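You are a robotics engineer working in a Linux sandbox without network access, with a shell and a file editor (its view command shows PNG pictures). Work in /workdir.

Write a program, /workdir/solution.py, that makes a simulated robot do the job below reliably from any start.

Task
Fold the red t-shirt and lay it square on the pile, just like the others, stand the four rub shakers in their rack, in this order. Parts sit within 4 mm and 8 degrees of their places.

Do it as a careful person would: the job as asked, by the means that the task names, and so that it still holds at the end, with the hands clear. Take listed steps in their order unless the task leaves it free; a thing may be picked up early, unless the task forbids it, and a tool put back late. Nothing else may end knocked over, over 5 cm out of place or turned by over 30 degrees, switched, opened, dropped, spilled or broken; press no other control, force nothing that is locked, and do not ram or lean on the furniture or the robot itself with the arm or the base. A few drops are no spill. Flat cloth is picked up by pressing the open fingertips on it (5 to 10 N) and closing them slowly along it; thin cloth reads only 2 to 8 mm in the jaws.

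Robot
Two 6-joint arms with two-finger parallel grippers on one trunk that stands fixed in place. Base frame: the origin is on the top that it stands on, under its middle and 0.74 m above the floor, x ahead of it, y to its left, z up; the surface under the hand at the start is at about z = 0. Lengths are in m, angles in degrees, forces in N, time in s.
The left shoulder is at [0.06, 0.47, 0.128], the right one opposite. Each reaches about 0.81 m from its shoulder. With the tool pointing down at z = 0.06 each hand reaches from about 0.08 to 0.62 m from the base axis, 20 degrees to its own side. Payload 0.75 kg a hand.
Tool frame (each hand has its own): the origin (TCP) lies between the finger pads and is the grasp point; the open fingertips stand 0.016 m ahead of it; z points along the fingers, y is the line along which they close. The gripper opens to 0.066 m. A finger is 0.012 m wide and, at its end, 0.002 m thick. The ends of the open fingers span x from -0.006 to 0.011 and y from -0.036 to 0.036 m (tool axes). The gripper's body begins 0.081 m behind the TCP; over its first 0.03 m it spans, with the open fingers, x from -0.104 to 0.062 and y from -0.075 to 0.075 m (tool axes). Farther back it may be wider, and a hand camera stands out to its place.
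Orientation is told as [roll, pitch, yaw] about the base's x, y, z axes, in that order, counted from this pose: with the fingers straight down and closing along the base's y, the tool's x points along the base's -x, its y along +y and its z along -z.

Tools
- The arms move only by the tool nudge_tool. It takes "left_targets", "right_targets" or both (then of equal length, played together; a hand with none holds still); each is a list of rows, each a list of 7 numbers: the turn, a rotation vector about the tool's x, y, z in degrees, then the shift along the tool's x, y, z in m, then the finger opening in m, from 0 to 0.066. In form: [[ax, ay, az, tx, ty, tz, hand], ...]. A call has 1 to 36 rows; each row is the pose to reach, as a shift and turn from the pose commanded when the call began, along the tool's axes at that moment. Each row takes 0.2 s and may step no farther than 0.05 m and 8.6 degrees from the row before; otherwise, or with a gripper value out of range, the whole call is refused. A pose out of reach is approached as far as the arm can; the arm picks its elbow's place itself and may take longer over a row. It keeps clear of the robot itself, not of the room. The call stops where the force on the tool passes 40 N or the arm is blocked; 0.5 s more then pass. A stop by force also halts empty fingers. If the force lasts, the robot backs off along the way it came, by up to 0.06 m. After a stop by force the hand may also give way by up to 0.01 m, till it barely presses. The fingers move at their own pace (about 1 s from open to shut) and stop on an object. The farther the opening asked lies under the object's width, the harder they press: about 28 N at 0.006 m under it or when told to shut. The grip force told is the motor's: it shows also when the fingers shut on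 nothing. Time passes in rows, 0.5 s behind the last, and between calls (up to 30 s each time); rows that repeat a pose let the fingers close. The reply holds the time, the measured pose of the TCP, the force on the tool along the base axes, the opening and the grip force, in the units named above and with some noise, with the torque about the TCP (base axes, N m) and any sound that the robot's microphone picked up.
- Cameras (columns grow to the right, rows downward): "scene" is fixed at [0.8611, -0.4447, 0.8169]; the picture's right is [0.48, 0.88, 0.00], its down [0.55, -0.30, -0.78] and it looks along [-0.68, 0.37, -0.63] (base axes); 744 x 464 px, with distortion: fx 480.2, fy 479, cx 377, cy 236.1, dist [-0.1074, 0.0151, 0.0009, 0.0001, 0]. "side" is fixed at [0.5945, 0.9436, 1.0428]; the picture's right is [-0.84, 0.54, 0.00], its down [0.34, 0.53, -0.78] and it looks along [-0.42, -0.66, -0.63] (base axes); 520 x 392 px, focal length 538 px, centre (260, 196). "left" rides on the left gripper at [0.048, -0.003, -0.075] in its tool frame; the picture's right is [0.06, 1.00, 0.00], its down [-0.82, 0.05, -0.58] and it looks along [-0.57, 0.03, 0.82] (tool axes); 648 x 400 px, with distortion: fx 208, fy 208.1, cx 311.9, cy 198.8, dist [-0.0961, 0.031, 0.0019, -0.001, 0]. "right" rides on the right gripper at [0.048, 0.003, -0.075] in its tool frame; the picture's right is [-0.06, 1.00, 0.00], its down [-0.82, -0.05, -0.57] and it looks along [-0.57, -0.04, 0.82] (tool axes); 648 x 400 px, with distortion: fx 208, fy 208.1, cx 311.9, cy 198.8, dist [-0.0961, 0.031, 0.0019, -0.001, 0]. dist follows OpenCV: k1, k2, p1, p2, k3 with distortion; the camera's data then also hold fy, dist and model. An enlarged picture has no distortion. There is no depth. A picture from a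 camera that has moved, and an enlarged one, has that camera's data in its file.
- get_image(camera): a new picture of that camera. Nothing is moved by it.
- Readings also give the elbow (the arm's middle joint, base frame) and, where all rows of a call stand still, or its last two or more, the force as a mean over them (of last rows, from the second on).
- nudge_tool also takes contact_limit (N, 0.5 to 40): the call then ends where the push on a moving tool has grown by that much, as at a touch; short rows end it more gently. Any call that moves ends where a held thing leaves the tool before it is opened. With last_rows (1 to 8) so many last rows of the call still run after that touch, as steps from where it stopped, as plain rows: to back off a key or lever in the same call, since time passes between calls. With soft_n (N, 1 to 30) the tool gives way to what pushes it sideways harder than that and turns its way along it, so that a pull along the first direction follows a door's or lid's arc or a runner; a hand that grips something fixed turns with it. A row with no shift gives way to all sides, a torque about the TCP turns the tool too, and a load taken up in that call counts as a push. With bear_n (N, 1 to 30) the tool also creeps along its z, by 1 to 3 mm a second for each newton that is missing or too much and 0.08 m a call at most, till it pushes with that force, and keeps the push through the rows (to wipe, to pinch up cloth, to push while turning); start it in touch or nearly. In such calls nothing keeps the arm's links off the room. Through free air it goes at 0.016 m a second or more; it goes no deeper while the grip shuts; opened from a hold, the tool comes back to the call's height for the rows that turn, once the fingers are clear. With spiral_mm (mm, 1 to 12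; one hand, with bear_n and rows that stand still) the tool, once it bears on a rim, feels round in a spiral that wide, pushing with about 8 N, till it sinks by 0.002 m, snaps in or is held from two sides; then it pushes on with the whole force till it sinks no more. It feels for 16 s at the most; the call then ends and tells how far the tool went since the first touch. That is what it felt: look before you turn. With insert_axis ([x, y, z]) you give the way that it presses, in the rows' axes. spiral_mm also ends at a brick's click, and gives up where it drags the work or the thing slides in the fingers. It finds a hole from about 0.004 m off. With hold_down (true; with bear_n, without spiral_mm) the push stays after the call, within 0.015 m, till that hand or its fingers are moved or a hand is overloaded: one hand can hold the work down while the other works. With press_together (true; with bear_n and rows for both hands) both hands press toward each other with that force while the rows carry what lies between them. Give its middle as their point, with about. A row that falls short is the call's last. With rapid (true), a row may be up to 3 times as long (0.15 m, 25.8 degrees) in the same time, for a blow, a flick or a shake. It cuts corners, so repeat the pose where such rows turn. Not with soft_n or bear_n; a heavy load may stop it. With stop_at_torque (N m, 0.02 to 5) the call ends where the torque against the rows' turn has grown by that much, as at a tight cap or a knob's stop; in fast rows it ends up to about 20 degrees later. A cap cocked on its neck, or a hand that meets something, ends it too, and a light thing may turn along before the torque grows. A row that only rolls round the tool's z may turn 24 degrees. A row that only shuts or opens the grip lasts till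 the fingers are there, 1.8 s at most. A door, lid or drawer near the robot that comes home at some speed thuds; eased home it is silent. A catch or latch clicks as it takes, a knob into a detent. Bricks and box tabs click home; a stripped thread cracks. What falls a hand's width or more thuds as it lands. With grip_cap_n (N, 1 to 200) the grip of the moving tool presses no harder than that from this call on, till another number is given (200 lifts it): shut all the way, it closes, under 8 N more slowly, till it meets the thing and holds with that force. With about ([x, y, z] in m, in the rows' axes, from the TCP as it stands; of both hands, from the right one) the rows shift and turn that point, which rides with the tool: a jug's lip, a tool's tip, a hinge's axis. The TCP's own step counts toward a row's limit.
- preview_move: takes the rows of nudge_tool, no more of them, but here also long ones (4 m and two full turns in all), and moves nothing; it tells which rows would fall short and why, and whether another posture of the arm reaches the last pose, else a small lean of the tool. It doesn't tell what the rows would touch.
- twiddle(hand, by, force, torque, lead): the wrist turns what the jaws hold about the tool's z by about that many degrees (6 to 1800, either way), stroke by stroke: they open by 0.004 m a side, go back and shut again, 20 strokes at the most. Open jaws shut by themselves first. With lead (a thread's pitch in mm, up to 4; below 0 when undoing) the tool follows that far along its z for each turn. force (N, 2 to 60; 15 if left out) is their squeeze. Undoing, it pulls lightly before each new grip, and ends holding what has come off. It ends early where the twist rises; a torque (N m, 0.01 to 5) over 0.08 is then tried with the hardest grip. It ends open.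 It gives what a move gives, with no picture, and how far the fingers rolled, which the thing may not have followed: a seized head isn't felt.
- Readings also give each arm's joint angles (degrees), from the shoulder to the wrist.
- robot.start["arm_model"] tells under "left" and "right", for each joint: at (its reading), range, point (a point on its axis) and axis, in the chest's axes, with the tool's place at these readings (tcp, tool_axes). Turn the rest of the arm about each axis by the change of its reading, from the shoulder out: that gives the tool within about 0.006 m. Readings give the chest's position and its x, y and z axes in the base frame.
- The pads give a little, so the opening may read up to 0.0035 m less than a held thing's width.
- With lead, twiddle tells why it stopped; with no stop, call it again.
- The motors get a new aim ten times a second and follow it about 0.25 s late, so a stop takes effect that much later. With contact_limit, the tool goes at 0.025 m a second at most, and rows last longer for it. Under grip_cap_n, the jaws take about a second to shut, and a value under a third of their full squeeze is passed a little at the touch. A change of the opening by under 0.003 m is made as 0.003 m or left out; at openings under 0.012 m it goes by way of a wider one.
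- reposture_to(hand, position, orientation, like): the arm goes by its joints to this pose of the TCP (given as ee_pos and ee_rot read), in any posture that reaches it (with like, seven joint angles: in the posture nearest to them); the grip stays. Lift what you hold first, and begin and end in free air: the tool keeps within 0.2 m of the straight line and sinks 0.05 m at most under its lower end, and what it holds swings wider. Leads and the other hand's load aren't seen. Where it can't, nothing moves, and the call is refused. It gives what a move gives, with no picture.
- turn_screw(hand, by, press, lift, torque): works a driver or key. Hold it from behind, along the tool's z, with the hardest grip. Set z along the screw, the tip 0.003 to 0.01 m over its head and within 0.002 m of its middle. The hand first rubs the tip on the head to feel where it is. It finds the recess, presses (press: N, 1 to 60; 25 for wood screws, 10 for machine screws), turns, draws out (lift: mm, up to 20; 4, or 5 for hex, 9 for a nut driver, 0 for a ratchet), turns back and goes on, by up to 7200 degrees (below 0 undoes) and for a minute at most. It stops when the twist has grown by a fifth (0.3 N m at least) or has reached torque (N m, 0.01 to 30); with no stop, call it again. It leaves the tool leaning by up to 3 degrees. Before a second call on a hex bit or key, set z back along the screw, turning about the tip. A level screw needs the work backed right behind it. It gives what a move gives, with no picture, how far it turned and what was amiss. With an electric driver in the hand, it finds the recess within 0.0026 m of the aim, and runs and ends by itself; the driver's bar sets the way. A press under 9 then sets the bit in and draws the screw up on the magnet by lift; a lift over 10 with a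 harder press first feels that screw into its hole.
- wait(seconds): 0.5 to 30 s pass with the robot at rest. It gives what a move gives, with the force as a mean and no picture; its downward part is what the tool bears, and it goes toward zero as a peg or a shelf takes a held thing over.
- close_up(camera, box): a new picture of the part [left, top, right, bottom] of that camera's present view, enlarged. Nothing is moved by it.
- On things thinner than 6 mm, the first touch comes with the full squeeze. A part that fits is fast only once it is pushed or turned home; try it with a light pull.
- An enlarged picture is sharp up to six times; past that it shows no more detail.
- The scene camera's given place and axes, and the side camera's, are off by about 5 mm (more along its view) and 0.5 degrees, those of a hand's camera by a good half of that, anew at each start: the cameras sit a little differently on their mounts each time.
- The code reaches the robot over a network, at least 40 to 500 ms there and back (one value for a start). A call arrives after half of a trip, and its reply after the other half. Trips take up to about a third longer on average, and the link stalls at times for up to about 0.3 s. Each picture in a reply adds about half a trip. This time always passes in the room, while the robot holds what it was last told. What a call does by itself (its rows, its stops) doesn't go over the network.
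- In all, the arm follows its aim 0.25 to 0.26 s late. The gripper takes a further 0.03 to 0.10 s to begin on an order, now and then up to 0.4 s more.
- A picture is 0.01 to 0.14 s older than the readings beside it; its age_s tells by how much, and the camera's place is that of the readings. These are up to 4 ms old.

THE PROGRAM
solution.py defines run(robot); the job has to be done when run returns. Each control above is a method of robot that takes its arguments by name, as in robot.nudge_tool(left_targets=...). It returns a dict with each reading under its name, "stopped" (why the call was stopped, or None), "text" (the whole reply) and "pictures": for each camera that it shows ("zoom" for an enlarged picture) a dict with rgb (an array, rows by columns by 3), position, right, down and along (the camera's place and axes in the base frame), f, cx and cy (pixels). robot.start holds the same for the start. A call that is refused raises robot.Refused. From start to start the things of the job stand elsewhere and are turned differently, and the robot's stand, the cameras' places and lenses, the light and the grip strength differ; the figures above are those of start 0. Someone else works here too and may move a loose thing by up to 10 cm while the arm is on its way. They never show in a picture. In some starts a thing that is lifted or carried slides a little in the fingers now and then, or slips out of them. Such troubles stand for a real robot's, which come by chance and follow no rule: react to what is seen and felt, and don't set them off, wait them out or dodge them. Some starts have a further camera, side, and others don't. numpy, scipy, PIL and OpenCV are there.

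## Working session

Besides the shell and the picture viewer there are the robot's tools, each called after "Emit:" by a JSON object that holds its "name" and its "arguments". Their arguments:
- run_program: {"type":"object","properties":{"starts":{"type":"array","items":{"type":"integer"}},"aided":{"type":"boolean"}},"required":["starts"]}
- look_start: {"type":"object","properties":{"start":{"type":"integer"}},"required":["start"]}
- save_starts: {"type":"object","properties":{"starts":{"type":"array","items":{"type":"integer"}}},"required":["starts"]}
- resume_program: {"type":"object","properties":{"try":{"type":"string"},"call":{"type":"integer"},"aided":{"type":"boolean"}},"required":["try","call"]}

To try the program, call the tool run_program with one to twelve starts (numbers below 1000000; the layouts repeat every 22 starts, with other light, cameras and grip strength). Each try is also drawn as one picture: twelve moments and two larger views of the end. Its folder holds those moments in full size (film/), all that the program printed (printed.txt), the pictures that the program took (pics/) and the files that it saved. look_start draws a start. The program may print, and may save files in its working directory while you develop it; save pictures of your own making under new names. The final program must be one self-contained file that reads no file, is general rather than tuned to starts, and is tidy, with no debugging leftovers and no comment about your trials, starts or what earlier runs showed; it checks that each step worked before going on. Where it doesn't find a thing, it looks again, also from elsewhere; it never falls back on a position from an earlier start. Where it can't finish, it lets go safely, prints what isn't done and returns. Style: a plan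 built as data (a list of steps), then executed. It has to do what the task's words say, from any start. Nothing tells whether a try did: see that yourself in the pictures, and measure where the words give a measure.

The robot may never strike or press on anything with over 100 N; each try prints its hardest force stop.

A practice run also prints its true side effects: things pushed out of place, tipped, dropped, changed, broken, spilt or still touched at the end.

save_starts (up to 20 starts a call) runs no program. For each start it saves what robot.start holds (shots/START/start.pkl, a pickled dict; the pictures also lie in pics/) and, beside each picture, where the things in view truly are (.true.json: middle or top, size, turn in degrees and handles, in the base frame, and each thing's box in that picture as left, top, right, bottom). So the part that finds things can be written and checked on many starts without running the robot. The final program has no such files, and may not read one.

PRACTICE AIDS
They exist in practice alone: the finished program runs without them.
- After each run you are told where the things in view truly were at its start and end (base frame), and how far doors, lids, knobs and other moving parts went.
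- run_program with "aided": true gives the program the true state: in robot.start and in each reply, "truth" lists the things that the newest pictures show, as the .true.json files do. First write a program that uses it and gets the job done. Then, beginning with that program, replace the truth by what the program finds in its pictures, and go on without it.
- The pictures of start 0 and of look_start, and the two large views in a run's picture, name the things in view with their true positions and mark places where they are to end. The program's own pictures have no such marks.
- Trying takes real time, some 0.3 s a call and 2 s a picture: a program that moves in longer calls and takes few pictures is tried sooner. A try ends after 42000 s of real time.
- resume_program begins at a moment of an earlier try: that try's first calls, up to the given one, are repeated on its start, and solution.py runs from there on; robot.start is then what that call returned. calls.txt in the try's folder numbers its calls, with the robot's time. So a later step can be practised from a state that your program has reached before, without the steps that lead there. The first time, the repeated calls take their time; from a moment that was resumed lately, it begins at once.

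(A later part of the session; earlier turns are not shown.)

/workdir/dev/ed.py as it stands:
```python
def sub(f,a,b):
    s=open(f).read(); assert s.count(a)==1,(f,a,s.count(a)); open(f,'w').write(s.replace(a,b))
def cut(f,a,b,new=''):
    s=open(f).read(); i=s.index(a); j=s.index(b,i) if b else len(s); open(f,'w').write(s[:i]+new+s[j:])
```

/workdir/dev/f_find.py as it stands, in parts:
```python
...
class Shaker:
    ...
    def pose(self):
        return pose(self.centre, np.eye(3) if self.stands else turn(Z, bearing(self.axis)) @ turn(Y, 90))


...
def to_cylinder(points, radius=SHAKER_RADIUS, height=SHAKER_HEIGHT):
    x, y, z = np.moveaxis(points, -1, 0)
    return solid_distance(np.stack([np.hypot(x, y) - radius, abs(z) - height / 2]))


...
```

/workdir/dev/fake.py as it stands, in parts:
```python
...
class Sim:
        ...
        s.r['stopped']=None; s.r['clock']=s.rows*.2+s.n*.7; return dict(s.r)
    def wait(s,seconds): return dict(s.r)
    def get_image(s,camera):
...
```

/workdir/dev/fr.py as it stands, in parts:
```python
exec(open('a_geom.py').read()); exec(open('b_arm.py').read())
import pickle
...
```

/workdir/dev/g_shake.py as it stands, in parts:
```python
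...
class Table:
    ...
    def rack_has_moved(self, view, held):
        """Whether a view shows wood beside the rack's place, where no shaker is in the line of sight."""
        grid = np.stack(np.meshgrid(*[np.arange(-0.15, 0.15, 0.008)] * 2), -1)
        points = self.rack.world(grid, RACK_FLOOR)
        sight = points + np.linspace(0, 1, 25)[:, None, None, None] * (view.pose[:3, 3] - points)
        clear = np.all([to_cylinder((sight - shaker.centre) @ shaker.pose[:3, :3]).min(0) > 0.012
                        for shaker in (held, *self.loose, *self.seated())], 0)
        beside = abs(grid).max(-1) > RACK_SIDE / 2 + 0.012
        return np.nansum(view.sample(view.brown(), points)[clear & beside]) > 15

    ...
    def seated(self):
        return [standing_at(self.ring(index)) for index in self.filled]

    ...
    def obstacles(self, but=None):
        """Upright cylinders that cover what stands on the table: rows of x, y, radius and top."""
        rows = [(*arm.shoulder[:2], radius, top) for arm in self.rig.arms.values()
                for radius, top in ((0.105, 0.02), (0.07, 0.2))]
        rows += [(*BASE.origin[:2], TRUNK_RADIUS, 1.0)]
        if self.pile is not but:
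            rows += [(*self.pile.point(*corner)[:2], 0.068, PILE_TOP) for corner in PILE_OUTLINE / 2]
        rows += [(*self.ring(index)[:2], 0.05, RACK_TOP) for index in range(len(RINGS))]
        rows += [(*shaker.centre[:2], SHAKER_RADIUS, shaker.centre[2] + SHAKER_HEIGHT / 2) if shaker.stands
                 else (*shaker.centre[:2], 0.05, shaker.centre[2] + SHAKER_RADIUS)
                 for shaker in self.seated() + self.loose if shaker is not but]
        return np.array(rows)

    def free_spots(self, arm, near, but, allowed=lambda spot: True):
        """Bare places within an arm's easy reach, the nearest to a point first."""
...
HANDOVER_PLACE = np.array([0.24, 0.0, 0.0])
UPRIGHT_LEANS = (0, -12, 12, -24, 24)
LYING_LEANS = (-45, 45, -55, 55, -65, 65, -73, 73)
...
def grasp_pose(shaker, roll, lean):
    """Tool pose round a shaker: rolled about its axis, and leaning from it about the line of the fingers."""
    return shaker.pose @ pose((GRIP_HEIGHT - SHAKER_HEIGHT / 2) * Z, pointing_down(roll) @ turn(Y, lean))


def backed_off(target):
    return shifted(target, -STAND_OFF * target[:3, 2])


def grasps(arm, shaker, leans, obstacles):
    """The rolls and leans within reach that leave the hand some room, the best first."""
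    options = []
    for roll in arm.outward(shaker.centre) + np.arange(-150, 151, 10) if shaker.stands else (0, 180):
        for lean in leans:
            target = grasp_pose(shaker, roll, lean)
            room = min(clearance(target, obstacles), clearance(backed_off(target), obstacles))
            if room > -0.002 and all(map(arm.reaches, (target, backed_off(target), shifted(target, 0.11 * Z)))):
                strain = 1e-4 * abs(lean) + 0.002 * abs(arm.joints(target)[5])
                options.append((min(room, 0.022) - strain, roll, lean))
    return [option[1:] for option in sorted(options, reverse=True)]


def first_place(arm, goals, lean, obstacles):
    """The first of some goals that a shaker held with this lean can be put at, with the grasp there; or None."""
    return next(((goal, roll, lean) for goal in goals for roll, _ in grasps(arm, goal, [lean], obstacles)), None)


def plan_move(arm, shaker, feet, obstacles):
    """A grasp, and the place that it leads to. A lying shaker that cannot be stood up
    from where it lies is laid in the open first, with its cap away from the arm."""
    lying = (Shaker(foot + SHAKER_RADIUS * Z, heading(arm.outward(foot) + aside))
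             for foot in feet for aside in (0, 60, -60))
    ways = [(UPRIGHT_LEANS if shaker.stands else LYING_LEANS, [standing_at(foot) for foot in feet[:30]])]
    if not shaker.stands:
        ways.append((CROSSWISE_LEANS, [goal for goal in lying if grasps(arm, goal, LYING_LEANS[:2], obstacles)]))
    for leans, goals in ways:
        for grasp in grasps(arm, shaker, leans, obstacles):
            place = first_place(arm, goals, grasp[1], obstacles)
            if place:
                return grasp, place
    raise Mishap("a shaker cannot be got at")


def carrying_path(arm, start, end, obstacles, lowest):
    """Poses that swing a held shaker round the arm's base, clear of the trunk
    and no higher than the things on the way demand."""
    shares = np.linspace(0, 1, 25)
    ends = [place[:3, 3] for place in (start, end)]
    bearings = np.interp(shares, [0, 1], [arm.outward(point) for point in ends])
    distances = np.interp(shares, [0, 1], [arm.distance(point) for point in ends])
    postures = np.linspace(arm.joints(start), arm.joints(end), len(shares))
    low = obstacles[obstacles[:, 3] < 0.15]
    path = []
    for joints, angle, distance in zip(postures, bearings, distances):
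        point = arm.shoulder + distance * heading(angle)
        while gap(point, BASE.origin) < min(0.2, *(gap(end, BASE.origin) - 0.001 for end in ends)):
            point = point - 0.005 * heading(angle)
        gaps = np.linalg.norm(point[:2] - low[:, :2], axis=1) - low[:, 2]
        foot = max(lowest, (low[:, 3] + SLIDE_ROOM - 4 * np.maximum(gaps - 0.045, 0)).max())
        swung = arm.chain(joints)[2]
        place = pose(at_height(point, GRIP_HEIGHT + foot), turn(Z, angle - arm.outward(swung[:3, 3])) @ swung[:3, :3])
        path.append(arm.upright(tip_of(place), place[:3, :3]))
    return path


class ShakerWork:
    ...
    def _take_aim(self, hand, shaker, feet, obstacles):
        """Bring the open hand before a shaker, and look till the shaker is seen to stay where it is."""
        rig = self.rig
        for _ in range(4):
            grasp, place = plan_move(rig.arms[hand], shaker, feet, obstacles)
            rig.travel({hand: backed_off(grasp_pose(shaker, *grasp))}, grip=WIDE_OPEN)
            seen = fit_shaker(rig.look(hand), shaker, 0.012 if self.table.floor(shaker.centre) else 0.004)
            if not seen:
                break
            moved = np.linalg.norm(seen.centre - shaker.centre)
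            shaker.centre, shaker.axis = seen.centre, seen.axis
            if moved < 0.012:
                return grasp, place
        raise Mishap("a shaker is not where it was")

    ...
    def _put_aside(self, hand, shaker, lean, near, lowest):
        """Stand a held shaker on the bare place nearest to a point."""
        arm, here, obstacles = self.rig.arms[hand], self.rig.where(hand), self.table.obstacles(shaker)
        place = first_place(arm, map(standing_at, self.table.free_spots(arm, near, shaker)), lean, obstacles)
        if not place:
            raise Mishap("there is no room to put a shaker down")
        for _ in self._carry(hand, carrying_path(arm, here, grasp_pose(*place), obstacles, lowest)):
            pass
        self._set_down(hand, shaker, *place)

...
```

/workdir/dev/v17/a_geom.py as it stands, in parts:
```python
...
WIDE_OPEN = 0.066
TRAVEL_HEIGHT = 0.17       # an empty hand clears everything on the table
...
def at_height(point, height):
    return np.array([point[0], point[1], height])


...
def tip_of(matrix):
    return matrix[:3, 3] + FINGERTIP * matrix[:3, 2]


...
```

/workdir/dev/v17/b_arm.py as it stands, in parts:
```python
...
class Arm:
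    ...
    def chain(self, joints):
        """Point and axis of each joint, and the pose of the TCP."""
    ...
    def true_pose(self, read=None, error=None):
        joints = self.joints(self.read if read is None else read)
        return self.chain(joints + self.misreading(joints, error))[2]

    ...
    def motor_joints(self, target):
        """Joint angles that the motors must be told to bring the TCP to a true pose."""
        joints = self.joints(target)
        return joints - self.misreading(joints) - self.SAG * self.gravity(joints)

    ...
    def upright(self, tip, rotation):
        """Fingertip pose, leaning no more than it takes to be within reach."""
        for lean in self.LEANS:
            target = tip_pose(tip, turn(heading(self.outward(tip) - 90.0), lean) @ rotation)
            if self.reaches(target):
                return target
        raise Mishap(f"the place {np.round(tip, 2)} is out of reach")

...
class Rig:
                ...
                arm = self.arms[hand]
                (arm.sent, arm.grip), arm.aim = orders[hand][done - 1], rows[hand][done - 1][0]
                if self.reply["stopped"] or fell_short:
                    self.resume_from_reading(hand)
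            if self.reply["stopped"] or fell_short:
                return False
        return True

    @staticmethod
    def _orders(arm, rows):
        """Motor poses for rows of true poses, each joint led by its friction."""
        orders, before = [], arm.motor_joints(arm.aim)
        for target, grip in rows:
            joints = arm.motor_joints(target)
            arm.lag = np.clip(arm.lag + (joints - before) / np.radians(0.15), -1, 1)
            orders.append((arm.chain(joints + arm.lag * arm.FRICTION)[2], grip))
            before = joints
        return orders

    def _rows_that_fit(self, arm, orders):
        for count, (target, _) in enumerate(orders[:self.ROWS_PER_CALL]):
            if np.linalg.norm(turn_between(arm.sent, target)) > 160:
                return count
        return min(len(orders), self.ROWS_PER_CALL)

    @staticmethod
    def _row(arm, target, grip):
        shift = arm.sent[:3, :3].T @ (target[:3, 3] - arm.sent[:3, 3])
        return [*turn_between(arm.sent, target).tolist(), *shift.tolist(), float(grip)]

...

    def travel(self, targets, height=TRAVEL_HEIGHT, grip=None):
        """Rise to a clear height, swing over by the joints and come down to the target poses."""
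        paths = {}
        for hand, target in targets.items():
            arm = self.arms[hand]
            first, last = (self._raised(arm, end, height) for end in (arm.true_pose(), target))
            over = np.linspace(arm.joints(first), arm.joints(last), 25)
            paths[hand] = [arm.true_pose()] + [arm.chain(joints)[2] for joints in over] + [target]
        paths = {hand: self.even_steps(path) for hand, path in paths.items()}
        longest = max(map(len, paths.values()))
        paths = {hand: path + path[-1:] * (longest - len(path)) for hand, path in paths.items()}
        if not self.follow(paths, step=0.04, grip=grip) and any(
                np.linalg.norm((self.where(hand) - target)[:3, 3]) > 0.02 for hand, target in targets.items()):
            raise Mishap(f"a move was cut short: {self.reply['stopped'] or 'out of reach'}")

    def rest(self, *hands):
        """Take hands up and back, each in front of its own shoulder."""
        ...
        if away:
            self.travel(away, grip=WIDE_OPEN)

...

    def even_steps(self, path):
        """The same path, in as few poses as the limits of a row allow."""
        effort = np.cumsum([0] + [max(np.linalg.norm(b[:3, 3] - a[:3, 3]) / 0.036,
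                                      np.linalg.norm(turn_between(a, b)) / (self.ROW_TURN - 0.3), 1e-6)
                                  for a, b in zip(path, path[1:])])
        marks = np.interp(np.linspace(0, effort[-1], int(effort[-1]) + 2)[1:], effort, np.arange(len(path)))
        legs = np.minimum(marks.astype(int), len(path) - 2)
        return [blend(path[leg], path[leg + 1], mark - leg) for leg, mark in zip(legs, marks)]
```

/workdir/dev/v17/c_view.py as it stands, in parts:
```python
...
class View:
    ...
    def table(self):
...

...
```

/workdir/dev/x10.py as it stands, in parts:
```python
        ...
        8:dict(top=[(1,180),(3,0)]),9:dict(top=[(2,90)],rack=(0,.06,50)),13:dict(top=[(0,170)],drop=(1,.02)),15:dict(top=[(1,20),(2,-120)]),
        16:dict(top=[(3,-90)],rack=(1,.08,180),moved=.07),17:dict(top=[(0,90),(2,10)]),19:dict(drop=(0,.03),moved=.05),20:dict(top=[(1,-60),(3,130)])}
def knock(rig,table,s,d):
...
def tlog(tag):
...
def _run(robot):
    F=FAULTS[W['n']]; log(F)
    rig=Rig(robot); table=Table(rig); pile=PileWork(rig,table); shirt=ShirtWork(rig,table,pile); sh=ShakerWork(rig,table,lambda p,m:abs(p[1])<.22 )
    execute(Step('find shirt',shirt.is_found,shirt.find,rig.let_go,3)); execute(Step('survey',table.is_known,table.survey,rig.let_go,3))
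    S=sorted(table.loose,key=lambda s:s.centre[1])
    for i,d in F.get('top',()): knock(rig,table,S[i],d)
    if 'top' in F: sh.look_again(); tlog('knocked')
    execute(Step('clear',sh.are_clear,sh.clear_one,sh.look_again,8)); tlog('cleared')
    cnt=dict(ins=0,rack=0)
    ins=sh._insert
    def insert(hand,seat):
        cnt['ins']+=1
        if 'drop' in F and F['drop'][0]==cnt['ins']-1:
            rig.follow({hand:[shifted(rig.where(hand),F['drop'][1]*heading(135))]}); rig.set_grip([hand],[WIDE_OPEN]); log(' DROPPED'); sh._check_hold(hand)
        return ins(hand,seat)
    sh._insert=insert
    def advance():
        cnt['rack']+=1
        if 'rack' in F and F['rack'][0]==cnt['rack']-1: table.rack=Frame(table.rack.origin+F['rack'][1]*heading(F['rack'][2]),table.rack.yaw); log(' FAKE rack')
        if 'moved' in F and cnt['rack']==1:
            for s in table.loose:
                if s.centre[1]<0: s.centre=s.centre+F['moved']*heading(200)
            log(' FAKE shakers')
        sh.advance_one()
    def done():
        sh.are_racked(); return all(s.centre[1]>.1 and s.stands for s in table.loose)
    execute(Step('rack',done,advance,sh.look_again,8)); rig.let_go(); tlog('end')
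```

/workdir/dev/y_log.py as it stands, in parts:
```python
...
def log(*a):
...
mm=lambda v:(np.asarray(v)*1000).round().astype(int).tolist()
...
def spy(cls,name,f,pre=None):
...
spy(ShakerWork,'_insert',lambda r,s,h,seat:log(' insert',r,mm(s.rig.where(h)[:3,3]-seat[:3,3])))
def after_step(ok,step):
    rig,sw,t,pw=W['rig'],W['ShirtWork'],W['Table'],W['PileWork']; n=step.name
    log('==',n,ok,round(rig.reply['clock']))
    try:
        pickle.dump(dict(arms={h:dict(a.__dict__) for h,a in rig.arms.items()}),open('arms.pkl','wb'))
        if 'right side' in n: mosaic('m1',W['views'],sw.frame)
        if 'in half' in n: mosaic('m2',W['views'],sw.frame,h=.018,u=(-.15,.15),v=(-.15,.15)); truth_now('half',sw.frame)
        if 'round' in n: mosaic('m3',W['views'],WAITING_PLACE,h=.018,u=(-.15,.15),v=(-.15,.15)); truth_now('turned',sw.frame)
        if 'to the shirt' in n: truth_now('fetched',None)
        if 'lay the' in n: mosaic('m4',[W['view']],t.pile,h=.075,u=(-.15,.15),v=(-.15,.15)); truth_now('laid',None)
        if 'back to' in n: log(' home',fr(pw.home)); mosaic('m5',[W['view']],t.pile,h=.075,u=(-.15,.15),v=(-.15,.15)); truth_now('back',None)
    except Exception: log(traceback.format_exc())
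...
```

```bash
cd /workdir/dev; python3 - <<'E'
from ed import *
b='b_arm.py'
cut(b,'    def travel(self','        longest = max(','''    def can_reach(self, hand, *places):
        """Ask the robot whether a hand can travel to the first of some poses and go on through the rest."""
        arm = self.arms[hand]
        try:
            rows = [self._row(arm, arm.chain(arm.motor_joints(place))[2], WIDE_OPEN)
                    for place in (*self._way_over(arm, places[0])[1:-1:4], *places)]
            return "fall short" not in self.robot.preview_move(**{hand + "_targets": rows})["text"]
        except (Mishap, self.robot.Refused):
            return False

    def travel(self, targets, grip):
        """Take empty hands over everything on the table to their target poses."""
        paths = {hand: self.even_steps(self._way_over(self.arms[hand], target)) for hand, target in targets.items()}
''')
cut(b,'''    @staticmethod
    def _raised(''','    def even_steps(','''    @staticmethod
    def _way_over(arm, target):
        """Poses that rise to a clear height, swing over by the joints and come down to a target."""
        ends = [end if tip_of(end)[2] >= TRAVEL_HEIGHT
                else arm.upright(at_height(tip_of(end), TRAVEL_HEIGHT), end[:3, :3])
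                for end in (arm.true_pose(), target)]
        over = np.linspace(*map(arm.joints, ends), 25)
        return [arm.true_pose(), *(arm.chain(joints)[2] for joints in over), target]

''')
g='g_shake.py'
sub(g,'((0.105, 0.02), (0.07, 0.2))','((0.105, 0.02), (0.085, 0.2))')
sub(g,'''        clear = np.all([to_cylinder((sight - shaker.centre) @ shaker.pose[:3, :3]).min(0) > 0.012
                        for shaker in (held, *self.loose, *self.seated())], 0)
''','''        margins = {held: 0.004, **dict.fromkeys(self.loose + self.seated(), 0.012)}
        clear = np.all([to_cylinder((sight - shaker.centre) @ shaker.pose[:3, :3]).min(0) > margin
                        for shaker, margin in margins.items()], 0)
''')
sub(g,'''UPRIGHT_LEANS = (''','''LYING_ROLLS = (0, -10, 10, -20, 20, 180, 170, 190, 160, 200)
UPRIGHT_LEANS = (''')
sub(g,'if shaker.stands else (0, 180):','if shaker.stands else LYING_ROLLS:')
cut(g,'def first_place(','''    lying = (Shaker(''','''def is_possible(rig, hand, shaker, roll, lean):
    """Whether a grasp keeps the arm clear of the robot's own body."""
    target = grasp_pose(shaker, roll, lean)
    return rig.can_reach(hand, backed_off(target), target)


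def first_place(rig, hand, goals, lean, obstacles):
    """The first of some goals that a shaker held with this lean can be put at, with the grasp there; or None."""
    places = ((goal, *grasp) for goal in goals for grasp in grasps(rig.arms[hand], goal, [lean], obstacles)[:3])
    return next((place for place in places if is_possible(rig, hand, *place)), None)


def plan_move(rig, hand, shaker, feet, obstacles):
    """A grasp, and the place that it leads to. A lying shaker that cannot be stood up
    from where it lies is laid in the open first, with its cap away from the arm."""
    arm = rig.arms[hand]
''')
sub(g,'''            place = first_place(arm, goals, grasp[1], obstacles)
''','''            place = is_possible(rig, hand, shaker, *grasp) and first_place(rig, hand, goals, grasp[1], obstacles)
''')
sub(g,'plan_move(rig.arms[hand], shaker, feet, obstacles)','plan_move(rig, hand, shaker, feet, obstacles)')
sub(g,'''        place = first_place(arm, map(standing_at, self.table.free_spots(arm, near, shaker)), lean, obstacles)
''','''        goals = map(standing_at, self.table.free_spots(arm, near, shaker))
        place = first_place(self.rig, hand, goals, lean, obstacles)
''')
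sub(g,'SLIDE_ROOM - 4 * np.maximum(gaps - 0.045, 0)','SLIDE_ROOM - 7 * np.maximum(gaps - 0.045, 0)')
sub('fake.py','    def wait(s,seconds)',"    def preview_move(s,**k): s.n+=0; s.pv=getattr(s,'pv',0)+1; return {'text':'every row is in reach'}\n    def wait(s,seconds)")
E
grep -n "travel(" [a-i]_*.py | grep -v "grip" ; ./mkf; awk 'length>120{print FILENAME": "FNR": "length}' [a-i]_*.py; time python3 -W ignore t6.py $(seq 0 21) | cut -c1-200
```

```text
e_cloth.py:5:    rig.travel({hand: rig.arms[hand].viewpoint(
g_shake.py:69:            rig.travel({hand: rig.arms[hand].viewpoint(self.rack.point(-0.02, 0, RACK_FLOOR), distance,
h_shirt.py:60:        rig.travel({hand: rig.arms[hand].viewpoint(pile.point(-0.02, 0, self.height), 0.36, pointing_down(pile.yaw))},
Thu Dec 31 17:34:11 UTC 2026
0 235 calls 458 s; sep 0.136 push [[124, -236, 17], [75, -63, 16], [53, 14, 16], [4, 1, 15]] 7 {}
1 236 calls 462 s; sep 0.136 push [[-92, -372, -16], [-49, -197, -14], [-1, -3, -14]] 7 {"fold the shirt's right side in": ((0.004), 'r', [0.32, -0.26, 0.05, 0.03])}
2 231 calls 450 s; sep 0.136 push [[63, -301, 9], [26, -125, 12], [-1, 3, 12]] 7 {}
3 247 calls 476 s; sep 0.136 push [[-49, -240, -14], [-13, -64, -11], [1, 5, -11]] 8 {}
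4 244 calls 482 s; sep 0.136 push [[164, -307, 22], [109, -125, 16], [68, 19, 16], [0, 0, 16]] 7 {'stand the shakers in the rack': ((0.01), 'l', [0.06, 0.47, 0.08, 0.2])}
5 244 calls 477 s; sep 0.136 push [[-46, -335, -10], [-21, -157, -8], [0, 2, -8]] 8 {}
6 240 calls 480 s; sep 0.136 push [[67, -362, 8], [34, -185, 11], [0, 2, 11]] 7 {}
7 238 calls 455 s; sep 0.136 push [[43, -265, 6], [14, -87, 9], [0, 2, 9]] 7 {"fold the shirt's right side in": ((0.011), 'r', [0.32, -0.36, 0.05, 0.03])}
8 247 calls 476 s; sep 0.136 push [[-18, -262, -7], [-5, -82, -4], [0, -2, -4]] 8 {}
9 247 calls 486 s; sep 0.136 push [[4, -385, -1], [2, -205, 1], [0, 5, 1]] 8 {}
10 259 calls 490 s; sep 0.136 push [[32, -220, 1], [9, -52, 10], [1, -3, 10]] 9 {}
11 244 calls 476 s; sep 0.136 push [[-48, -352, -11], [-23, -174, -8], [1, 4, -8]] 8 {"fold the shirt's right side in": ((0.004), 'r', [0.32, -0.26, 0.05, 0.03])}
12 241 calls 469 s; sep 0.136 push [[-6, -250, -7], [-1, -70, -1], [0, 0, -1]] 8 {'fold the shirt in half': ((0.002), 'l', [0.0, 0.0, 0.05, 1.0])}
13 236 calls 462 s; sep 0.136 push [[-2, -324, -1], [-1, -144, 0], [0, -4, 0]] 7 {}
14 229 calls 450 s; sep 0.136 push [[-7, -237, -2], [-2, -57, -2], [0, 3, -2]] 7 {}
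15 251 calls 490 s; sep 0.136 push [[34, -369, 4], [17, -189, 5], [0, 0, 5]] 8 {}
16 231 calls 454 s; sep 0.136 push [[37, -280, 1], [16, -112, 8], [0, -3, 8]] 7 {}
17 248 calls 486 s; sep 0.136 push [[-40, -251, -10], [-12, -73, -9], [-1, -4, -9]] 9 {}
18 246 calls 482 s; sep 0.136 push [[81, -218, 4], [49, -62, 16], [29, 6, 16], [0, -2, 13]] 8 {"fold the shirt's right side in": ((0.005), 'r', [0.27, -0.36, 0.05, 0.03]), 'fold the shirt in half': ((
19 249 calls 480 s; sep 0.136 push [[-14, -387, -1], [-7, -207, -2], [0, 3, -2]] 8 {}
20 254 calls 498 s; sep 0.136 push [[84, -259, -2], [68, -110, 13], [19, -119, 8], [0, -1, 9]] 8 {'fold the shirt in half': ((-0.001), 'l', [0.0, 0.0, 0.05, 1.0])}
21 247 calls 480 s; sep 0.136 push [[80, -234, 9], [34, -61, 16], [14, 7, 16]] 8 {}
real	2m20.203s
user	2m20.046s
sys	0m0.172s
```

```bash
cd /workdir/dev; python3 - <<'E'
from ed import *
sub('y_log.py',"def after_step(","spy(Rig,'can_reach',lambda r,g,h,*p:r or log('  cannot',h,mm(p[-1][:3,3])))\ndef after_step(")
sub('x10.py',"sh.look_again,8)); tlog('cleared')","sh.look_again,7)); tlog('cleared')")
sub('x10.py',"19:dict(drop=(0,.03),moved=.05)","19:dict(drop=(1,.025),rack=(0,.07,-60))")
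E
./mkf y_log.py x10.py
```

```text
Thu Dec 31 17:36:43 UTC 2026
```

Emit:
{"name": "run_program", "arguments": {"starts": [4,5,8,9,13,15,16,17,19,20], "aided": true}}

```text
start 4: the program ran to its end; ended at 573 s after 427 calls; force stops 1, the hardest at 44 N; side effects: none; picture: runs/021_start4/film.png
truly, at the start (base frame, m): red t-shirt middle [0.279, 0.039, 0.002], its own corners (two of the hem, then the upper outer ends) [[0.479, 0.196, 0.002], [0.489, -0.105, 0.002], [0.185, -0.194, 0.003], [0.171, 0.266, 0.003]], the middle of its top edge [0.099, 0.033, 0.002], 100% lying open; rub shaker middle [0.111, -0.325, 0.046], turned 63.0 degrees; rub shaker middle [0.219, -0.252, 0.046], turned -172.0 degrees; rub shaker middle [0.244, 0.577, 0.046], turned -36.0 degrees; rub shaker middle [0.191, 0.43, 0.046], turned -39.0 degrees; folded red t-shirt middle [0.368, 0.386, 0.051], turned 68.0 degrees; display rack middle [0.36, -0.295, 0.014], turned 90.0 degrees; folded red t-shirt middle [0.377, 0.384, 0.03], turned 69.0 degrees; folded red t-shirt middle [0.373, 0.392, 0.01], turned 67.0 degrees
truly, at the end (base frame, m): red t-shirt middle [0.279, 0.039, 0.002], its own corners (two of the hem, then the upper outer ends) [[0.479, 0.196, 0.002], [0.489, -0.105, 0.002], [0.185, -0.194, 0.003], [0.171, 0.266, 0.003]], the middle of its top edge [0.099, 0.033, 0.002], 100% lying open; rub shaker middle [0.32, -0.657, 0.023], turned 66.0 degrees; rub shaker middle [0.22, -0.25, 0.046], turned -172.0 degrees; rub shaker middle [0.244, 0.577, 0.046], turned -36.0 degrees; rub shaker middle [0.191, 0.43, 0.046], turned -39.0 degrees; folded red t-shirt middle [0.368, 0.386, 0.051], turned 68.0 degrees; folded red t-shirt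 middle [0.377, 0.384, 0.03], turned 69.0 degrees; folded red t-shirt middle [0.373, 0.392, 0.01], turned 67.0 degrees; display rack middle [0.36, -0.295, 0.014], turned 90.0 degrees
rack: the hand has no hold of its shaker
rack: a shaker is missing
rack: a shaker is missing
rack: a shaker is missing
rack: a shaker is missing
rack: a shaker is missing
rack: a shaker is missing
rack: a shaker is missing
rack: a shaker is missing

start 5: the program ran to its end; ended at 431 s after 282 calls; force stops 0; side effects: none; picture: runs/021_start5/film.png
truly, at the start (base frame, m): red t-shirt middle [0.315, 0.046, 0.002], its own corners (two of the hem, then the upper outer ends) [[0.517, 0.201, 0.002], [0.523, -0.1, 0.002], [0.219, -0.187, 0.003], [0.209, 0.274, 0.003]], the middle of its top edge [0.135, 0.042, 0.002], 100% lying open; rub shaker middle [0.155, -0.193, 0.046], turned 143.0 degrees; rub shaker middle [0.222, -0.395, 0.046], turned -79.0 degrees; rub shaker middle [0.045, 0.29, 0.046], turned -48.0 degrees; rub shaker middle [0.154, 0.329, 0.046], turned 112.0 degrees; display rack middle [0.36, -0.295, 0.014], turned 90.0 degrees; folded red t-shirt middle [0.392, 0.378, 0.051], turned 100.0 degrees; folded red t-shirt middle [0.398, 0.376, 0.03], turned 101.0 degrees; folded red t-shirt middle [0.391, 0.38, 0.01], turned 98.0 degrees
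truly, at the end (base frame, m): red t-shirt middle [0.315, 0.046, 0.002], its own corners (two of the hem, then the upper outer ends) [[0.517, 0.201, 0.002], [0.523, -0.1, 0.002], [0.219, -0.187, 0.003], [0.209, 0.274, 0.003]], the middle of its top edge [0.135, 0.042, 0.002], 100% lying open; rub shaker middle [0.318, -0.336, 0.058], turned 89.0 degrees; rub shaker middle [0.4, -0.336, 0.058], turned -84.0 degrees; rub shaker middle [0.045, 0.29, 0.046], turned -48.0 degrees; rub shaker middle [0.171, 0.326, 0.046], turned -179.0 degrees; folded red t-shirt middle [0.392, 0.378, 0.051], turned 100.0 degrees; folded red t-shirt middle [0.398, 0.376, 0.03], turned 101.0 degrees; folded red t-shirt middle [0.391, 0.38, 0.01], turned 98.0 degrees; display rack middle [0.36, -0.295, 0.014], turned 90.0 degrees
rack: the hand has no hold of its shaker

start 8: the program ran to its end; ended at 339 s after 225 calls; force stops 2, the hardest at 51 N; side effects: none; picture: runs/021_start8/film.png
truly, at the start (base frame, m): red t-shirt middle [0.305, -0.1, 0.002], its own corners (two of the hem, then the upper outer ends) [[0.505, 0.057, 0.002], [0.515, -0.244, 0.003], [0.212, -0.334, 0.003], [0.196, 0.126, 0.003]], the middle of its top edge [0.125, -0.107, 0.002], 100% lying open; rub shaker middle [0.234, -0.536, 0.046], turned -170.0 degrees; rub shaker middle [0.194, -0.377, 0.046], turned 82.0 degrees; rub shaker middle [0.047, 0.167, 0.046], turned -93.0 degrees; rub shaker middle [0.196, 0.349, 0.046], turned 159.0 degrees; folded red t-shirt middle [0.391, 0.302, 0.051], turned 97.0 degrees; display rack middle [0.36, -0.445, 0.014], turned 90.0 degrees; folded red t-shirt middle [0.397, 0.3, 0.03], turned 98.0 degrees; folded red t-shirt middle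 [0.39, 0.305, 0.01], turned 96.0 degrees
truly, at the end (base frame, m): red t-shirt middle [0.305, -0.1, 0.002], its own corners (two of the hem, then the upper outer ends) [[0.505, 0.057, 0.002], [0.515, -0.244, 0.003], [0.212, -0.334, 0.003], [0.196, 0.126, 0.003]], the middle of its top edge [0.125, -0.107, 0.002], 100% lying open; rub shaker middle [0.32, -0.484, 0.058], turned -154.0 degrees; rub shaker middle [0.401, -0.484, 0.058], turned 47.0 degrees; rub shaker middle [0.076, 0.224, 0.046], turned -105.0 degrees; rub shaker middle [0.202, 0.349, 0.046], turned -139.0 degrees; display rack middle [0.36, -0.445, 0.014], turned 90.0 degrees; folded red t-shirt middle [0.391, 0.302, 0.051], turned 97.0 degrees; folded red t-shirt middle [0.397, 0.3, 0.03], turned 98.0 degrees; folded red t-shirt middle [0.39, 0.305, 0.01], turned 96.0 degrees
clear: the hand has no hold of its shaker

start 9: the program ran to its end; ended at 462 s after 371 calls; force stops 0; side effects: none; picture: runs/021_start9/film.png
truly, at the start (base frame, m): red t-shirt middle [0.287, 0.048, 0.002], its own corners (two of the hem, then the upper outer ends) [[0.484, 0.209, 0.002], [0.5, -0.091, 0.002], [0.199, -0.188, 0.003], [0.174, 0.272, 0.003]], the middle of its top edge [0.107, 0.038, 0.002], 100% lying open; rub shaker middle [0.239, -0.361, 0.046], turned 12.0 degrees; rub shaker middle [0.135, -0.26, 0.046], turned 161.0 degrees; rub shaker middle [0.024, 0.311, 0.046], turned 152.0 degrees; rub shaker middle [0.326, 0.245, 0.046], turned -52.0 degrees; display rack middle [0.36, -0.295, 0.014], turned 90.0 degrees; folded red t-shirt middle [0.394, 0.425, 0.051], turned 91.0 degrees; folded red t-shirt middle [0.399, 0.424, 0.03], turned 92.0 degrees;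 folded red t-shirt middle [0.393, 0.43, 0.01], turned 89.0 degrees
truly, at the end (base frame, m): red t-shirt middle [0.287, 0.048, 0.002], its own corners (two of the hem, then the upper outer ends) [[0.484, 0.209, 0.002], [0.5, -0.091, 0.002], [0.199, -0.188, 0.003], [0.174, 0.272, 0.003]], the middle of its top edge [0.107, 0.038, 0.002], 100% lying open; rub shaker middle [0.314, -0.337, 0.058], turned 37.0 degrees; rub shaker middle [0.394, -0.338, 0.058], turned 112.0 degrees; rub shaker middle [0.024, 0.311, 0.046], turned 152.0 degrees; rub shaker middle [0.306, 0.25, 0.046], turned -107.0 degrees; folded red t-shirt middle [0.394, 0.425, 0.051], turned 91.0 degrees; folded red t-shirt middle [0.399, 0.424, 0.03], turned 92.0 degrees; folded red t-shirt middle [0.393, 0.43, 0.01], turned 89.0 degrees; display rack middle [0.357, -0.297, 0.014], turned 89.0 degrees
rack: the rack is not where it was
rack: a shaker is missing
rack: a shaker is missing
rack: a shaker is not where it was put

start 13: the program ran to its end; ended at 425 s after 266 calls; force stops 1, the hardest at 44 N; side effects: none; picture: runs/021_start13/film.png
truly, at the start (base frame, m): red t-shirt middle [0.305, 0.05, 0.002], its own corners (two of the hem, then the upper outer ends) [[0.505, 0.207, 0.002], [0.515, -0.094, 0.003], [0.212, -0.184, 0.003], [0.196, 0.276, 0.003]], the middle of its top edge [0.125, 0.043, 0.002], 100% lying open; rub shaker middle [0.159, -0.35, 0.046], turned 138.0 degrees; rub shaker middle [0.108, -0.192, 0.046], turned -15.0 degrees; rub shaker middle [0.322, 0.53, 0.046], turned -139.0 degrees; rub shaker middle [0.082, 0.305, 0.046], turned -93.0 degrees; display rack middle [0.36, -0.295, 0.014], turned 90.0 degrees; folded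 red t-shirt middle [0.401, 0.364, 0.051], turned 91.0 degrees; folded red t-shirt middle [0.407, 0.363, 0.03], turned 92.0 degrees; folded red t-shirt middle [0.4, 0.369, 0.01], turned 89.0 degrees
truly, at the end (base frame, m): red t-shirt middle [0.305, 0.05, 0.002], its own corners (two of the hem, then the upper outer ends) [[0.505, 0.207, 0.002], [0.515, -0.094, 0.003], [0.212, -0.184, 0.003], [0.196, 0.276, 0.003]], the middle of its top edge [0.125, 0.043, 0.002], 100% lying open; rub shaker middle [0.4, -0.334, 0.058], turned 107.0 degrees; rub shaker middle [0.318, -0.335, 0.058], turned 111.0 degrees; rub shaker middle [0.322, 0.53, 0.046], turned -139.0 degrees; rub shaker middle [0.082, 0.305, 0.046], turned -93.0 degrees; folded red t-shirt middle [0.401, 0.364, 0.051], turned 91.0 degrees; folded red t-shirt middle [0.407, 0.363, 0.03], turned 92.0 degrees; folded red t-shirt middle [0.4, 0.369, 0.01], turned 89.0 degrees; display rack middle [0.36, -0.295, 0.014], turned 90.0 degrees
rack: the hand has no hold of its shaker
rack: a shaker is not where it was

start 15: the program ran to its end; ended at 323 s after 187 calls; force stops 0; side effects: none; picture: runs/021_start15/film.png
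truly, at the start (base frame, m): red t-shirt middle [0.305, 0.05, 0.002], its own corners (two of the hem, then the upper outer ends) [[0.505, 0.207, 0.002], [0.515, -0.094, 0.003], [0.212, -0.184, 0.003], [0.196, 0.276, 0.003]], the middle of its top edge [0.125, 0.043, 0.002], 100% lying open; rub shaker middle [0.221, -0.342, 0.046], turned 5.0 degrees; rub shaker middle [0.133, -0.249, 0.046], turned -148.0 degrees; rub shaker middle [0.204, 0.322, 0.046], turned 81.0 degrees; rub shaker middle [0.232, 0.501, 0.046], turned 19.0 degrees; display rack middle [0.36, -0.295, 0.014], turned 90.0 degrees; folded red t-shirt middle [0.397, 0.41, 0.051], turned 86.0 degrees; folded red t-shirt middle [0.403, 0.41, 0.03], turned 87.0 degrees; folded red t-shirt middle [0.398, 0.416, 0.01], turned 85.0 degrees
truly, at the end (base frame, m): red t-shirt middle [0.305, 0.05, 0.002], its own corners (two of the hem, then the upper outer ends) [[0.505, 0.207, 0.002], [0.515, -0.094, 0.003], [0.212, -0.184, 0.003], [0.196, 0.276, 0.003]], the middle of its top edge [0.125, 0.043, 0.002], 100% lying open; rub shaker middle [0.396, -0.336, 0.058], turned -12.0 degrees; rub shaker middle [0.317, -0.335, 0.058], turned 141.0 degrees; rub shaker middle [0.205, 0.324, 0.046], turned -131.0 degrees; rub shaker middle [0.232, 0.501, 0.046], turned 19.0 degrees; folded red t-shirt middle [0.397, 0.41, 0.051], turned 86.0 degrees; folded red t-shirt middle [0.403, 0.41, 0.03], turned 87.0 degrees; folded red t-shirt middle [0.398, 0.416, 0.01], turned 85.0 degrees; display rack middle [0.358, -0.295, 0.014], turned 90.0 degrees

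start 16: the program ran to its end; ended at 517 s after 312 calls; force stops 0; side effects: none; picture: runs/021_start16/film.png
truly, at the start (base frame, m): red t-shirt middle [0.305, -0.05, 0.002], its own corners (two of the hem, then the upper outer ends) [[0.505, 0.108, 0.002], [0.515, -0.194, 0.003], [0.212, -0.284, 0.003], [0.196, 0.176, 0.003]], the middle of its top edge [0.125, -0.056, 0.002], 100% lying open; rub shaker middle [0.397, -0.524, 0.046], turned 91.0 degrees; rub shaker middle [0.113, -0.26, 0.046], turned -47.0 degrees; rub shaker middle [0.061, 0.276, 0.046], turned 166.0 degrees; rub shaker middle [0.179, 0.357, 0.046], turned -170.0 degrees; display rack middle [0.36, -0.395, 0.014], turned 90.0 degrees; folded red t-shirt middle [0.373, 0.321, 0.051], turned 89.0 degrees; folded red t-shirt middle [0.378, 0.321, 0.03], turned 91.0 degrees; folded red t-shirt middle [0.372, 0.327, 0.01], turned 88.0 degrees
truly, at the end (base frame, m): red t-shirt middle [0.305, -0.05, 0.002], its own corners (two of the hem, then the upper outer ends) [[0.505, 0.108, 0.002], [0.515, -0.194, 0.003], [0.212, -0.284, 0.003], [0.196, 0.176, 0.003]], the middle of its top edge [0.125, -0.056, 0.002], 100% lying open; rub shaker middle [0.308, -0.431, 0.058], turned 121.0 degrees; rub shaker middle [0.391, -0.434, 0.058], turned -113.0 degrees; rub shaker middle [0.061, 0.276, 0.046], turned 166.0 degrees; rub shaker middle [0.194, 0.348, 0.046], turned -31.0 degrees; folded red t-shirt middle [0.373, 0.321, 0.051], turned 89.0 degrees; display rack middle [0.351, -0.392, 0.014], turned 89.0 degrees; folded red t-shirt middle [0.378, 0.321, 0.03], turned 91.0 degrees; folded red t-shirt middle [0.372, 0.327, 0.01], turned 88.0 degrees
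rack: a shaker is not where it was
rack: the rack is not where it was
rack: the hand has no hold of its shaker

start 17: the program ran to its end; ended at 303 s after 230 calls; force stops 0; side effects: none; picture: runs/021_start17/film.png
truly, at the start (base frame, m): red t-shirt middle [0.275, -0.052, 0.002], its own corners (two of the hem, then the upper outer ends) [[0.478, 0.102, 0.002], [0.483, -0.199, 0.003], [0.178, -0.284, 0.003], [0.17, 0.176, 0.003]], the middle of its top edge [0.095, -0.055, 0.002], 100% lying open; rub shaker middle [0.228, -0.348, 0.046], turned -76.0 degrees; rub shaker middle [0.108, -0.318, 0.046], turned 121.0 degrees; rub shaker middle [0.117, 0.21, 0.046], turned -90.0 degrees; rub shaker middle [0.207, 0.338, 0.046], turned -19.0 degrees; display rack middle [0.36, -0.395, 0.014], turned 90.0 degrees; folded red t-shirt middle [0.401, 0.294, 0.051], turned 100.0 degrees; folded red t-shirt middle [0.407, 0.292, 0.03], turned 101.0 degrees; folded red t-shirt middle [0.399, 0.296, 0.01], turned 99.0 degrees
truly, at the end (base frame, m): red t-shirt middle [0.275, -0.052, 0.002], its own corners (two of the hem, then the upper outer ends) [[0.478, 0.102, 0.002], [0.483, -0.199, 0.003], [0.178, -0.284, 0.003], [0.17, 0.176, 0.003]], the middle of its top edge [0.095, -0.055, 0.002], 100% lying open; rub shaker middle [0.318, -0.436, 0.058], turned -91.0 degrees; rub shaker middle [0.398, -0.435, 0.058], turned 50.0 degrees; rub shaker middle [0.13, 0.23, 0.046], turned -95.0 degrees; rub shaker middle [0.207, 0.338, 0.046], turned -19.0 degrees; display rack middle [0.359, -0.395, 0.014], turned 90.0 degrees; folded red t-shirt middle [0.401, 0.294, 0.051], turned 100.0 degrees; folded red t-shirt middle [0.407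, 0.292, 0.03], turned 101.0 degrees; folded red t-shirt middle [0.399, 0.296, 0.01], turned 99.0 degrees
clear: the hand has no hold of its shaker

start 19: the program ran to its end; ended at 320 s after 263 calls; force stops 0; side effects: none; picture: runs/021_start19/film.png
truly, at the start (base frame, m): red t-shirt middle [0.27, 0.044, 0.002], its own corners (two of the hem, then the upper outer ends) [[0.465, 0.207, 0.002], [0.485, -0.093, 0.002], [0.185, -0.193, 0.003], [0.154, 0.267, 0.003]], the middle of its top edge [0.091, 0.032, 0.002], 100% lying open; rub shaker middle [0.209, -0.367, 0.046], turned 169.0 degrees; rub shaker middle [0.208, -0.271, 0.046], turned 74.0 degrees; rub shaker middle [0.086, 0.314, 0.046], turned -86.0 degrees; rub shaker middle [0.226, 0.466, 0.046], turned 28.0 degrees; display rack middle [0.36, -0.295, 0.014], turned 90.0 degrees; folded red t-shirt middle [0.412, 0.427, 0.051], turned 91.0 degrees; folded red t-shirt middle [0.418, 0.427, 0.03], turned 92.0 degrees; folded red t-shirt middle [0.411, 0.433, 0.01], turned 89.0 degrees
truly, at the end (base frame, m): red t-shirt middle [0.27, 0.044, 0.002], its own corners (two of the hem, then the upper outer ends) [[0.465, 0.207, 0.002], [0.485, -0.093, 0.002], [0.185, -0.193, 0.003], [0.154, 0.267, 0.003]], the middle of its top edge [0.091, 0.032, 0.002], 100% lying open; rub shaker middle [0.399, -0.337, 0.058], turned 157.0 degrees; rub shaker middle [0.318, -0.335, 0.058], turned -27.0 degrees; rub shaker middle [0.086, 0.314, 0.046], turned -86.0 degrees; rub shaker middle [0.226, 0.466, 0.046], turned 28.0 degrees; folded red t-shirt middle [0.412, 0.427, 0.051], turned 91.0 degrees; folded red t-shirt middle [0.418, 0.427, 0.03], turned 92.0 degrees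; folded red t-shirt middle [0.411, 0.433, 0.01], turned 89.0 degrees; display rack middle [0.359, -0.295, 0.014], turned 90.0 degrees
rack: the rack has been moved
rack: the hand has no hold of its shaker
rack: a shaker is not where it was put

start 20: the program ran to its end; ended at 399 s after 262 calls; force stops 0; side effects: none; picture: runs/021_start20/film.png
truly, at the start (base frame, m): red t-shirt middle [0.255, -0.05, 0.002], its own corners (two of the hem, then the upper outer ends) [[0.455, 0.108, 0.002], [0.465, -0.194, 0.003], [0.162, -0.284, 0.003], [0.146, 0.176, 0.003]], the middle of its top edge [0.075, -0.056, 0.002], 100% lying open; rub shaker middle [0.038, -0.332, 0.046], turned 63.0 degrees; rub shaker middle [0.073, -0.253, 0.046], turned -136.0 degrees; rub shaker middle [0.033, 0.16, 0.046], turned -104.0 degrees; rub shaker middle [0.069, 0.27, 0.046], turned -106.0 degrees; display rack middle [0.31, -0.395, 0.014], turned 90.0 degrees; folded red t-shirt middle [0.312, 0.296, 0.051], turned 92.0 degrees; folded red t-shirt middle [0.318, 0.295, 0.03], turned 93.0 degrees; folded red t-shirt middle [0.311, 0.302, 0.01], turned 91.0 degrees
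truly, at the end (base frame, m): red t-shirt middle [0.255, -0.05, 0.002], its own corners (two of the hem, then the upper outer ends) [[0.455, 0.108, 0.002], [0.465, -0.194, 0.003], [0.162, -0.284, 0.003], [0.146, 0.176, 0.003]], the middle of its top edge [0.075, -0.056, 0.002], 100% lying open; rub shaker middle [0.348, -0.435, 0.058], turned -31.0 degrees; rub shaker middle [0.269, -0.434, 0.058], turned -20.0 degrees; rub shaker middle [0.226, 0.5, 0.046], turned -34.0 degrees; rub shaker middle [0.064, 0.277, 0.046], turned 82.0 degrees; display rack middle [0.309, -0.395, 0.014], turned 90.0 degrees; folded red t-shirt middle [0.312, 0.296, 0.051], turned 92.0 degrees; folded red t-shirt middle [0.318, 0.295, 0.03], turned 93.0 degrees; folded red t-shirt middle [0.311, 0.302, 0.01], turned 91.0 degrees
```

```bash
cd /workdir; for n in 4 8 13; do grep -v "^ rack\|^ cal\|^== find\|^== surv" runs/021_start$n/log.txt | cut -c1-165 | uniq | head -24 | tail -n +4; echo; done; for n in 9 16 17 19; do grep -A3 "FAKE rack" runs/021_start$n/log.txt | cut -c1-150;  grep -B2 "no hold\|was put" runs/021_start$n/log.txt | cut -c1-150; echo; done; grep -c cannot runs/021*/log.txt
```

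```text
  stop None ['right hand out of reach, approached as far as the arm can'] [[121, -321, 80]]
 survey [372, 388, -18.0] [367, -290, 0.6] [[244, 582, 46], [226, -246, 46], [190, 432, 46], [94, -324, 23, 0]] []
 TRUE knocked [([98, -328, 23], 90), ([219, -252, 46], 0), ([244, 577, 46], 0), ([191, 430, 46], 0)]
  cannot right [114, -324, 23]
  stop stopped in row 12 (right hand): the force on the tool passed its limit at 44 N (the readings are from after th [] [[160, -311, 86]]
 aim right [105, -327, 22] [  0 -55] -> [120, -300, 46] [-10. -55.] 134
  stop None ['right hand out of reach, approached as far as the arm can'] [[127, -321, 23]]
  stop None ['right hand out of reach, approached as far as the arm can'] [[126, -321, 23]]
  stop stopped in row 27 (right hand): the force on the tool changed by as much as was asked; the commanded pose now  [] [[120, -300, 67]]
== clear True 160
 TRUE cleared [([113, -303, 46], 0), ([220, -250, 46], 0), ([244, 577, 46], 0), ([191, 430, 46], 0)]
 aim right [122, -300, 46] [71.  0.] -> [407, -329, 62] [22.  0.] 170
 DROPPED
PRINT 187 rack: the hand has no hold of its shaker
 survey [372, 388, -18.0] [367, -289, 0.7] [[244, 582, 46], [226, -246, 46], [196, 438, 46]] []
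PRINT 235 rack: a shaker is missing
 survey [372, 388, -18.0] [367, -289, 0.6] [[244, 582, 46], [226, -246, 46], [190, 438, 46]] []
PRINT 284 rack: a shaker is missing
 survey [372, 388, -18.0] [366, -289, 0.7] [[244, 582, 46], [226, -246, 46], [190, 432, 46]] []
PRINT 330 rack: a shaker is missing
 survey [372, 388, -18.0] [367, -289, 0.6] [[244, 582, 46], [226, -246, 46], [190, 432, 46]] []

  stop None ['right hand out of reach, approached as far as the arm can'] [[198, -378, 86]]
  stop None ['right hand out of reach, approached as far as the arm can'] [[200, -374, 83]]
 survey [396, 308, 3.0] [366, -441, 0.6] [[196, -384, 46], [238, -534, 46], [52, 168, 46], [196, 360, 23, 30]] []
 TRUE knocked [([234, -536, 46], 0), ([197, -378, 46], 0), ([47, 167, 46], 0), ([203, 356, 23], 90)]
 aim left [44, 168, 44] [-101.    0.] -> [70, 225, 46] [-88.   0.] 145
  stop stopped in row 4 (left hand): the held thing left the tool; the commanded pose is now the measured one [] [[70, 225, 97]]
PRINT 156 clear: the hand has no hold of its shaker
 survey [396, 308, 3.0] [366, -441, 0.3] [[196, -378, 46], [238, -534, 46], [58, 186, 46], [196, 360, 23, 30]] []
 aim left [57, 186, 45] [-90.   0.] -> [70, 225, 46] [-88.   0.] 214
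  stop stopped in row 7 (left hand): the force on the tool changed by as much as was asked; the commanded pose now li [] [[72, 225, 63]]
 aim left [200, 362, 23] [-20 -65] -> [195, 350, 46] [ 88. -65.] 238
  stop stopped in row 1 (left hand): the force on the tool passed its limit at 51 N (the readings are from after the  [] [[216, 377, 26]]
  stop stopped in row 1 (left hand): the force on the tool passed its limit at 40 N (the readings are from after the  [] [[216, 377, 26]]
  stop stopped in row 27 (left hand): the force on the tool changed by as much as was asked; the commanded pose now l [] [[196, 350, 66]]
== clear True 269
 TRUE cleared [([234, -536, 46], 0), ([197, -378, 46], 0), ([76, 224, 46], 0), ([202, 349, 46], 0)]
 aim right [202, -377, 43] [34. 12.] -> [406, -481, 59] [-2. 12.] 282
 insert True [0, 1, -4]
 aim right [242, -536, 44] [-20.   0.] -> [327, -481, 60] [-2.  0.] 313
  stop stopped in row 7 (right hand): the force on the tool changed by as much as was asked; the commanded pose now l [] [[328, -481, 79]]
 insert True [1, 0, -1]

  stop None ['right hand out of reach, approached as far as the arm can'] [[161, -350, 94]]
  stop stopped in row 3 (right hand): the force on the tool passed its limit at 44 N (the readings are from after the [] [[165, -345, 94]]
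 survey [404, 372, 3.0] [360, -292, 0.2] [[106, -192, 46], [160, -342, 46], [316, 534, 46], [76, 306, 46]] []
 TRUE knocked [([157, -340, 46], 0), ([108, -192, 46], 0), ([322, 530, 46], 0), ([82, 305, 46], 0)]
 aim right [107, -192, 45] [81.  0.] -> [95, -225, 46] [82.  0.] 137
  stop stopped in row 7 (right hand): the force on the tool changed by as much as was asked; the commanded pose now l [] [[94, -225, 64]]
== clear True 153
 TRUE cleared [([157, -340, 46], 0), ([95, -225, 46], 0), ([322, 530, 46], 0), ([82, 305, 46], 0)]
 aim right [159, -340, 45] [52. 12.] -> [400, -332, 62] [22. 12.] 165
 insert True [0, 0, -4]
 aim right [95, -225, 45] [82.  0.] -> [321, -332, 62] [28.  0.] 198
 DROPPED
PRINT 217 rack: the hand has no hold of its shaker
 survey [404, 372, 3.0] [360, -291, 0.5] [[316, 534, 46], [76, 306, 46], [352, -396, 23, -105]] [0]
 aim right [356, -403, 22] [  0 -55] -> [345, -450, 46] [ 44. -55.] 288
  stop stopped in row 26 (right hand): the force on the tool changed by as much as was asked; the commanded pose now  [] [[347, -449, 73]]
PRINT 331 rack: a shaker is not where it was
 survey [404, 372, 3.0] [360, -292, 0.5] [[316, 528, 46], [328, -468, 46], [76, 312, 46]] [0]
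 aim right [330, -472, 45] [0. 0.] -> [321, -332, 62] [28.  0.] 396
 insert True [0, 0, -5]
== rack True 420

 FAKE rack
 aim right [237, -361, 45] [34.  0.] -> [434, -287, 63] [26.  0.] 142
  stop stopped in row 6 (right hand): the force on the tool changed by as much as was asked; the commanded pose now l [] [[433, -286, 93]]
 insert True [-2, -7, -6]
 aim right [354, -310, 50] [  0 -55] -> [345, -450, 46] [ 44. -55.] 340
  stop stopped in row 27 (right hand): the force on the tool changed by as much as was asked; the commanded pose now  [] [[348, -450, 68]]
PRINT 364 rack: a shaker is not where it was put

 FAKE rack
 aim right [110, -259, 45] [76.  0.] -> [317, -434, 63] [8. 0.] 263
 insert True [0, 1, -5]
PRINT 294 rack: the rack is not where it was
 aim right [318, -433, 57] [8. 0.] -> [396, -434, 62] [6. 0.] 362
  stop stopped in row 5 (right hand): the held thing left the tool; the commanded pose is now the measured one [] [[356, -433, 140]]
PRINT 370 rack: the hand has no hold of its shaker

 aim right [225, -346, 23] [ 10 -45] -> [195, -350, 46] [132. -45.] 127
  stop stopped in row 5 (right hand): the held thing left the tool; the commanded pose is now the measured one [] [[227, -324, 102]]
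PRINT 133 clear: the hand has no hold of its shaker

 FAKE rack
 aim right [206, -365, 45] [35. 12.] -> [430, -394, 63] [12. 12.] 49
  stop stopped in row 27 (right hand): the force on the tool changed by as much as was asked; the commanded pose now  [] [[220, -376, 64]]
PRINT 73 rack: the rack has been moved
 aim right [206, -270, 46] [55.  0.] -> [315, -333, 63] [28.  0.] 148
 DROPPED
PRINT 160 rack: the hand has no hold of its shaker
--
 aim right [190, -293, 21] [  0 -55] -> [195, -300, 46] [112. -55.] 219
  stop stopped in row 27 (right hand): the force on the tool changed by as much as was asked; the commanded pose now  [] [[195, -298, 66]]
PRINT 242 rack: a shaker is not where it was put

runs/021_start13/log.txt:0
runs/021_start15/log.txt:0
runs/021_start16/log.txt:0
runs/021_start17/log.txt:0
runs/021_start19/log.txt:0
runs/021_start20/log.txt:12
runs/021_start4/log.txt:4
runs/021_start5/log.txt:20
runs/021_start8/log.txt:0
runs/021_start9/log.txt:0
```

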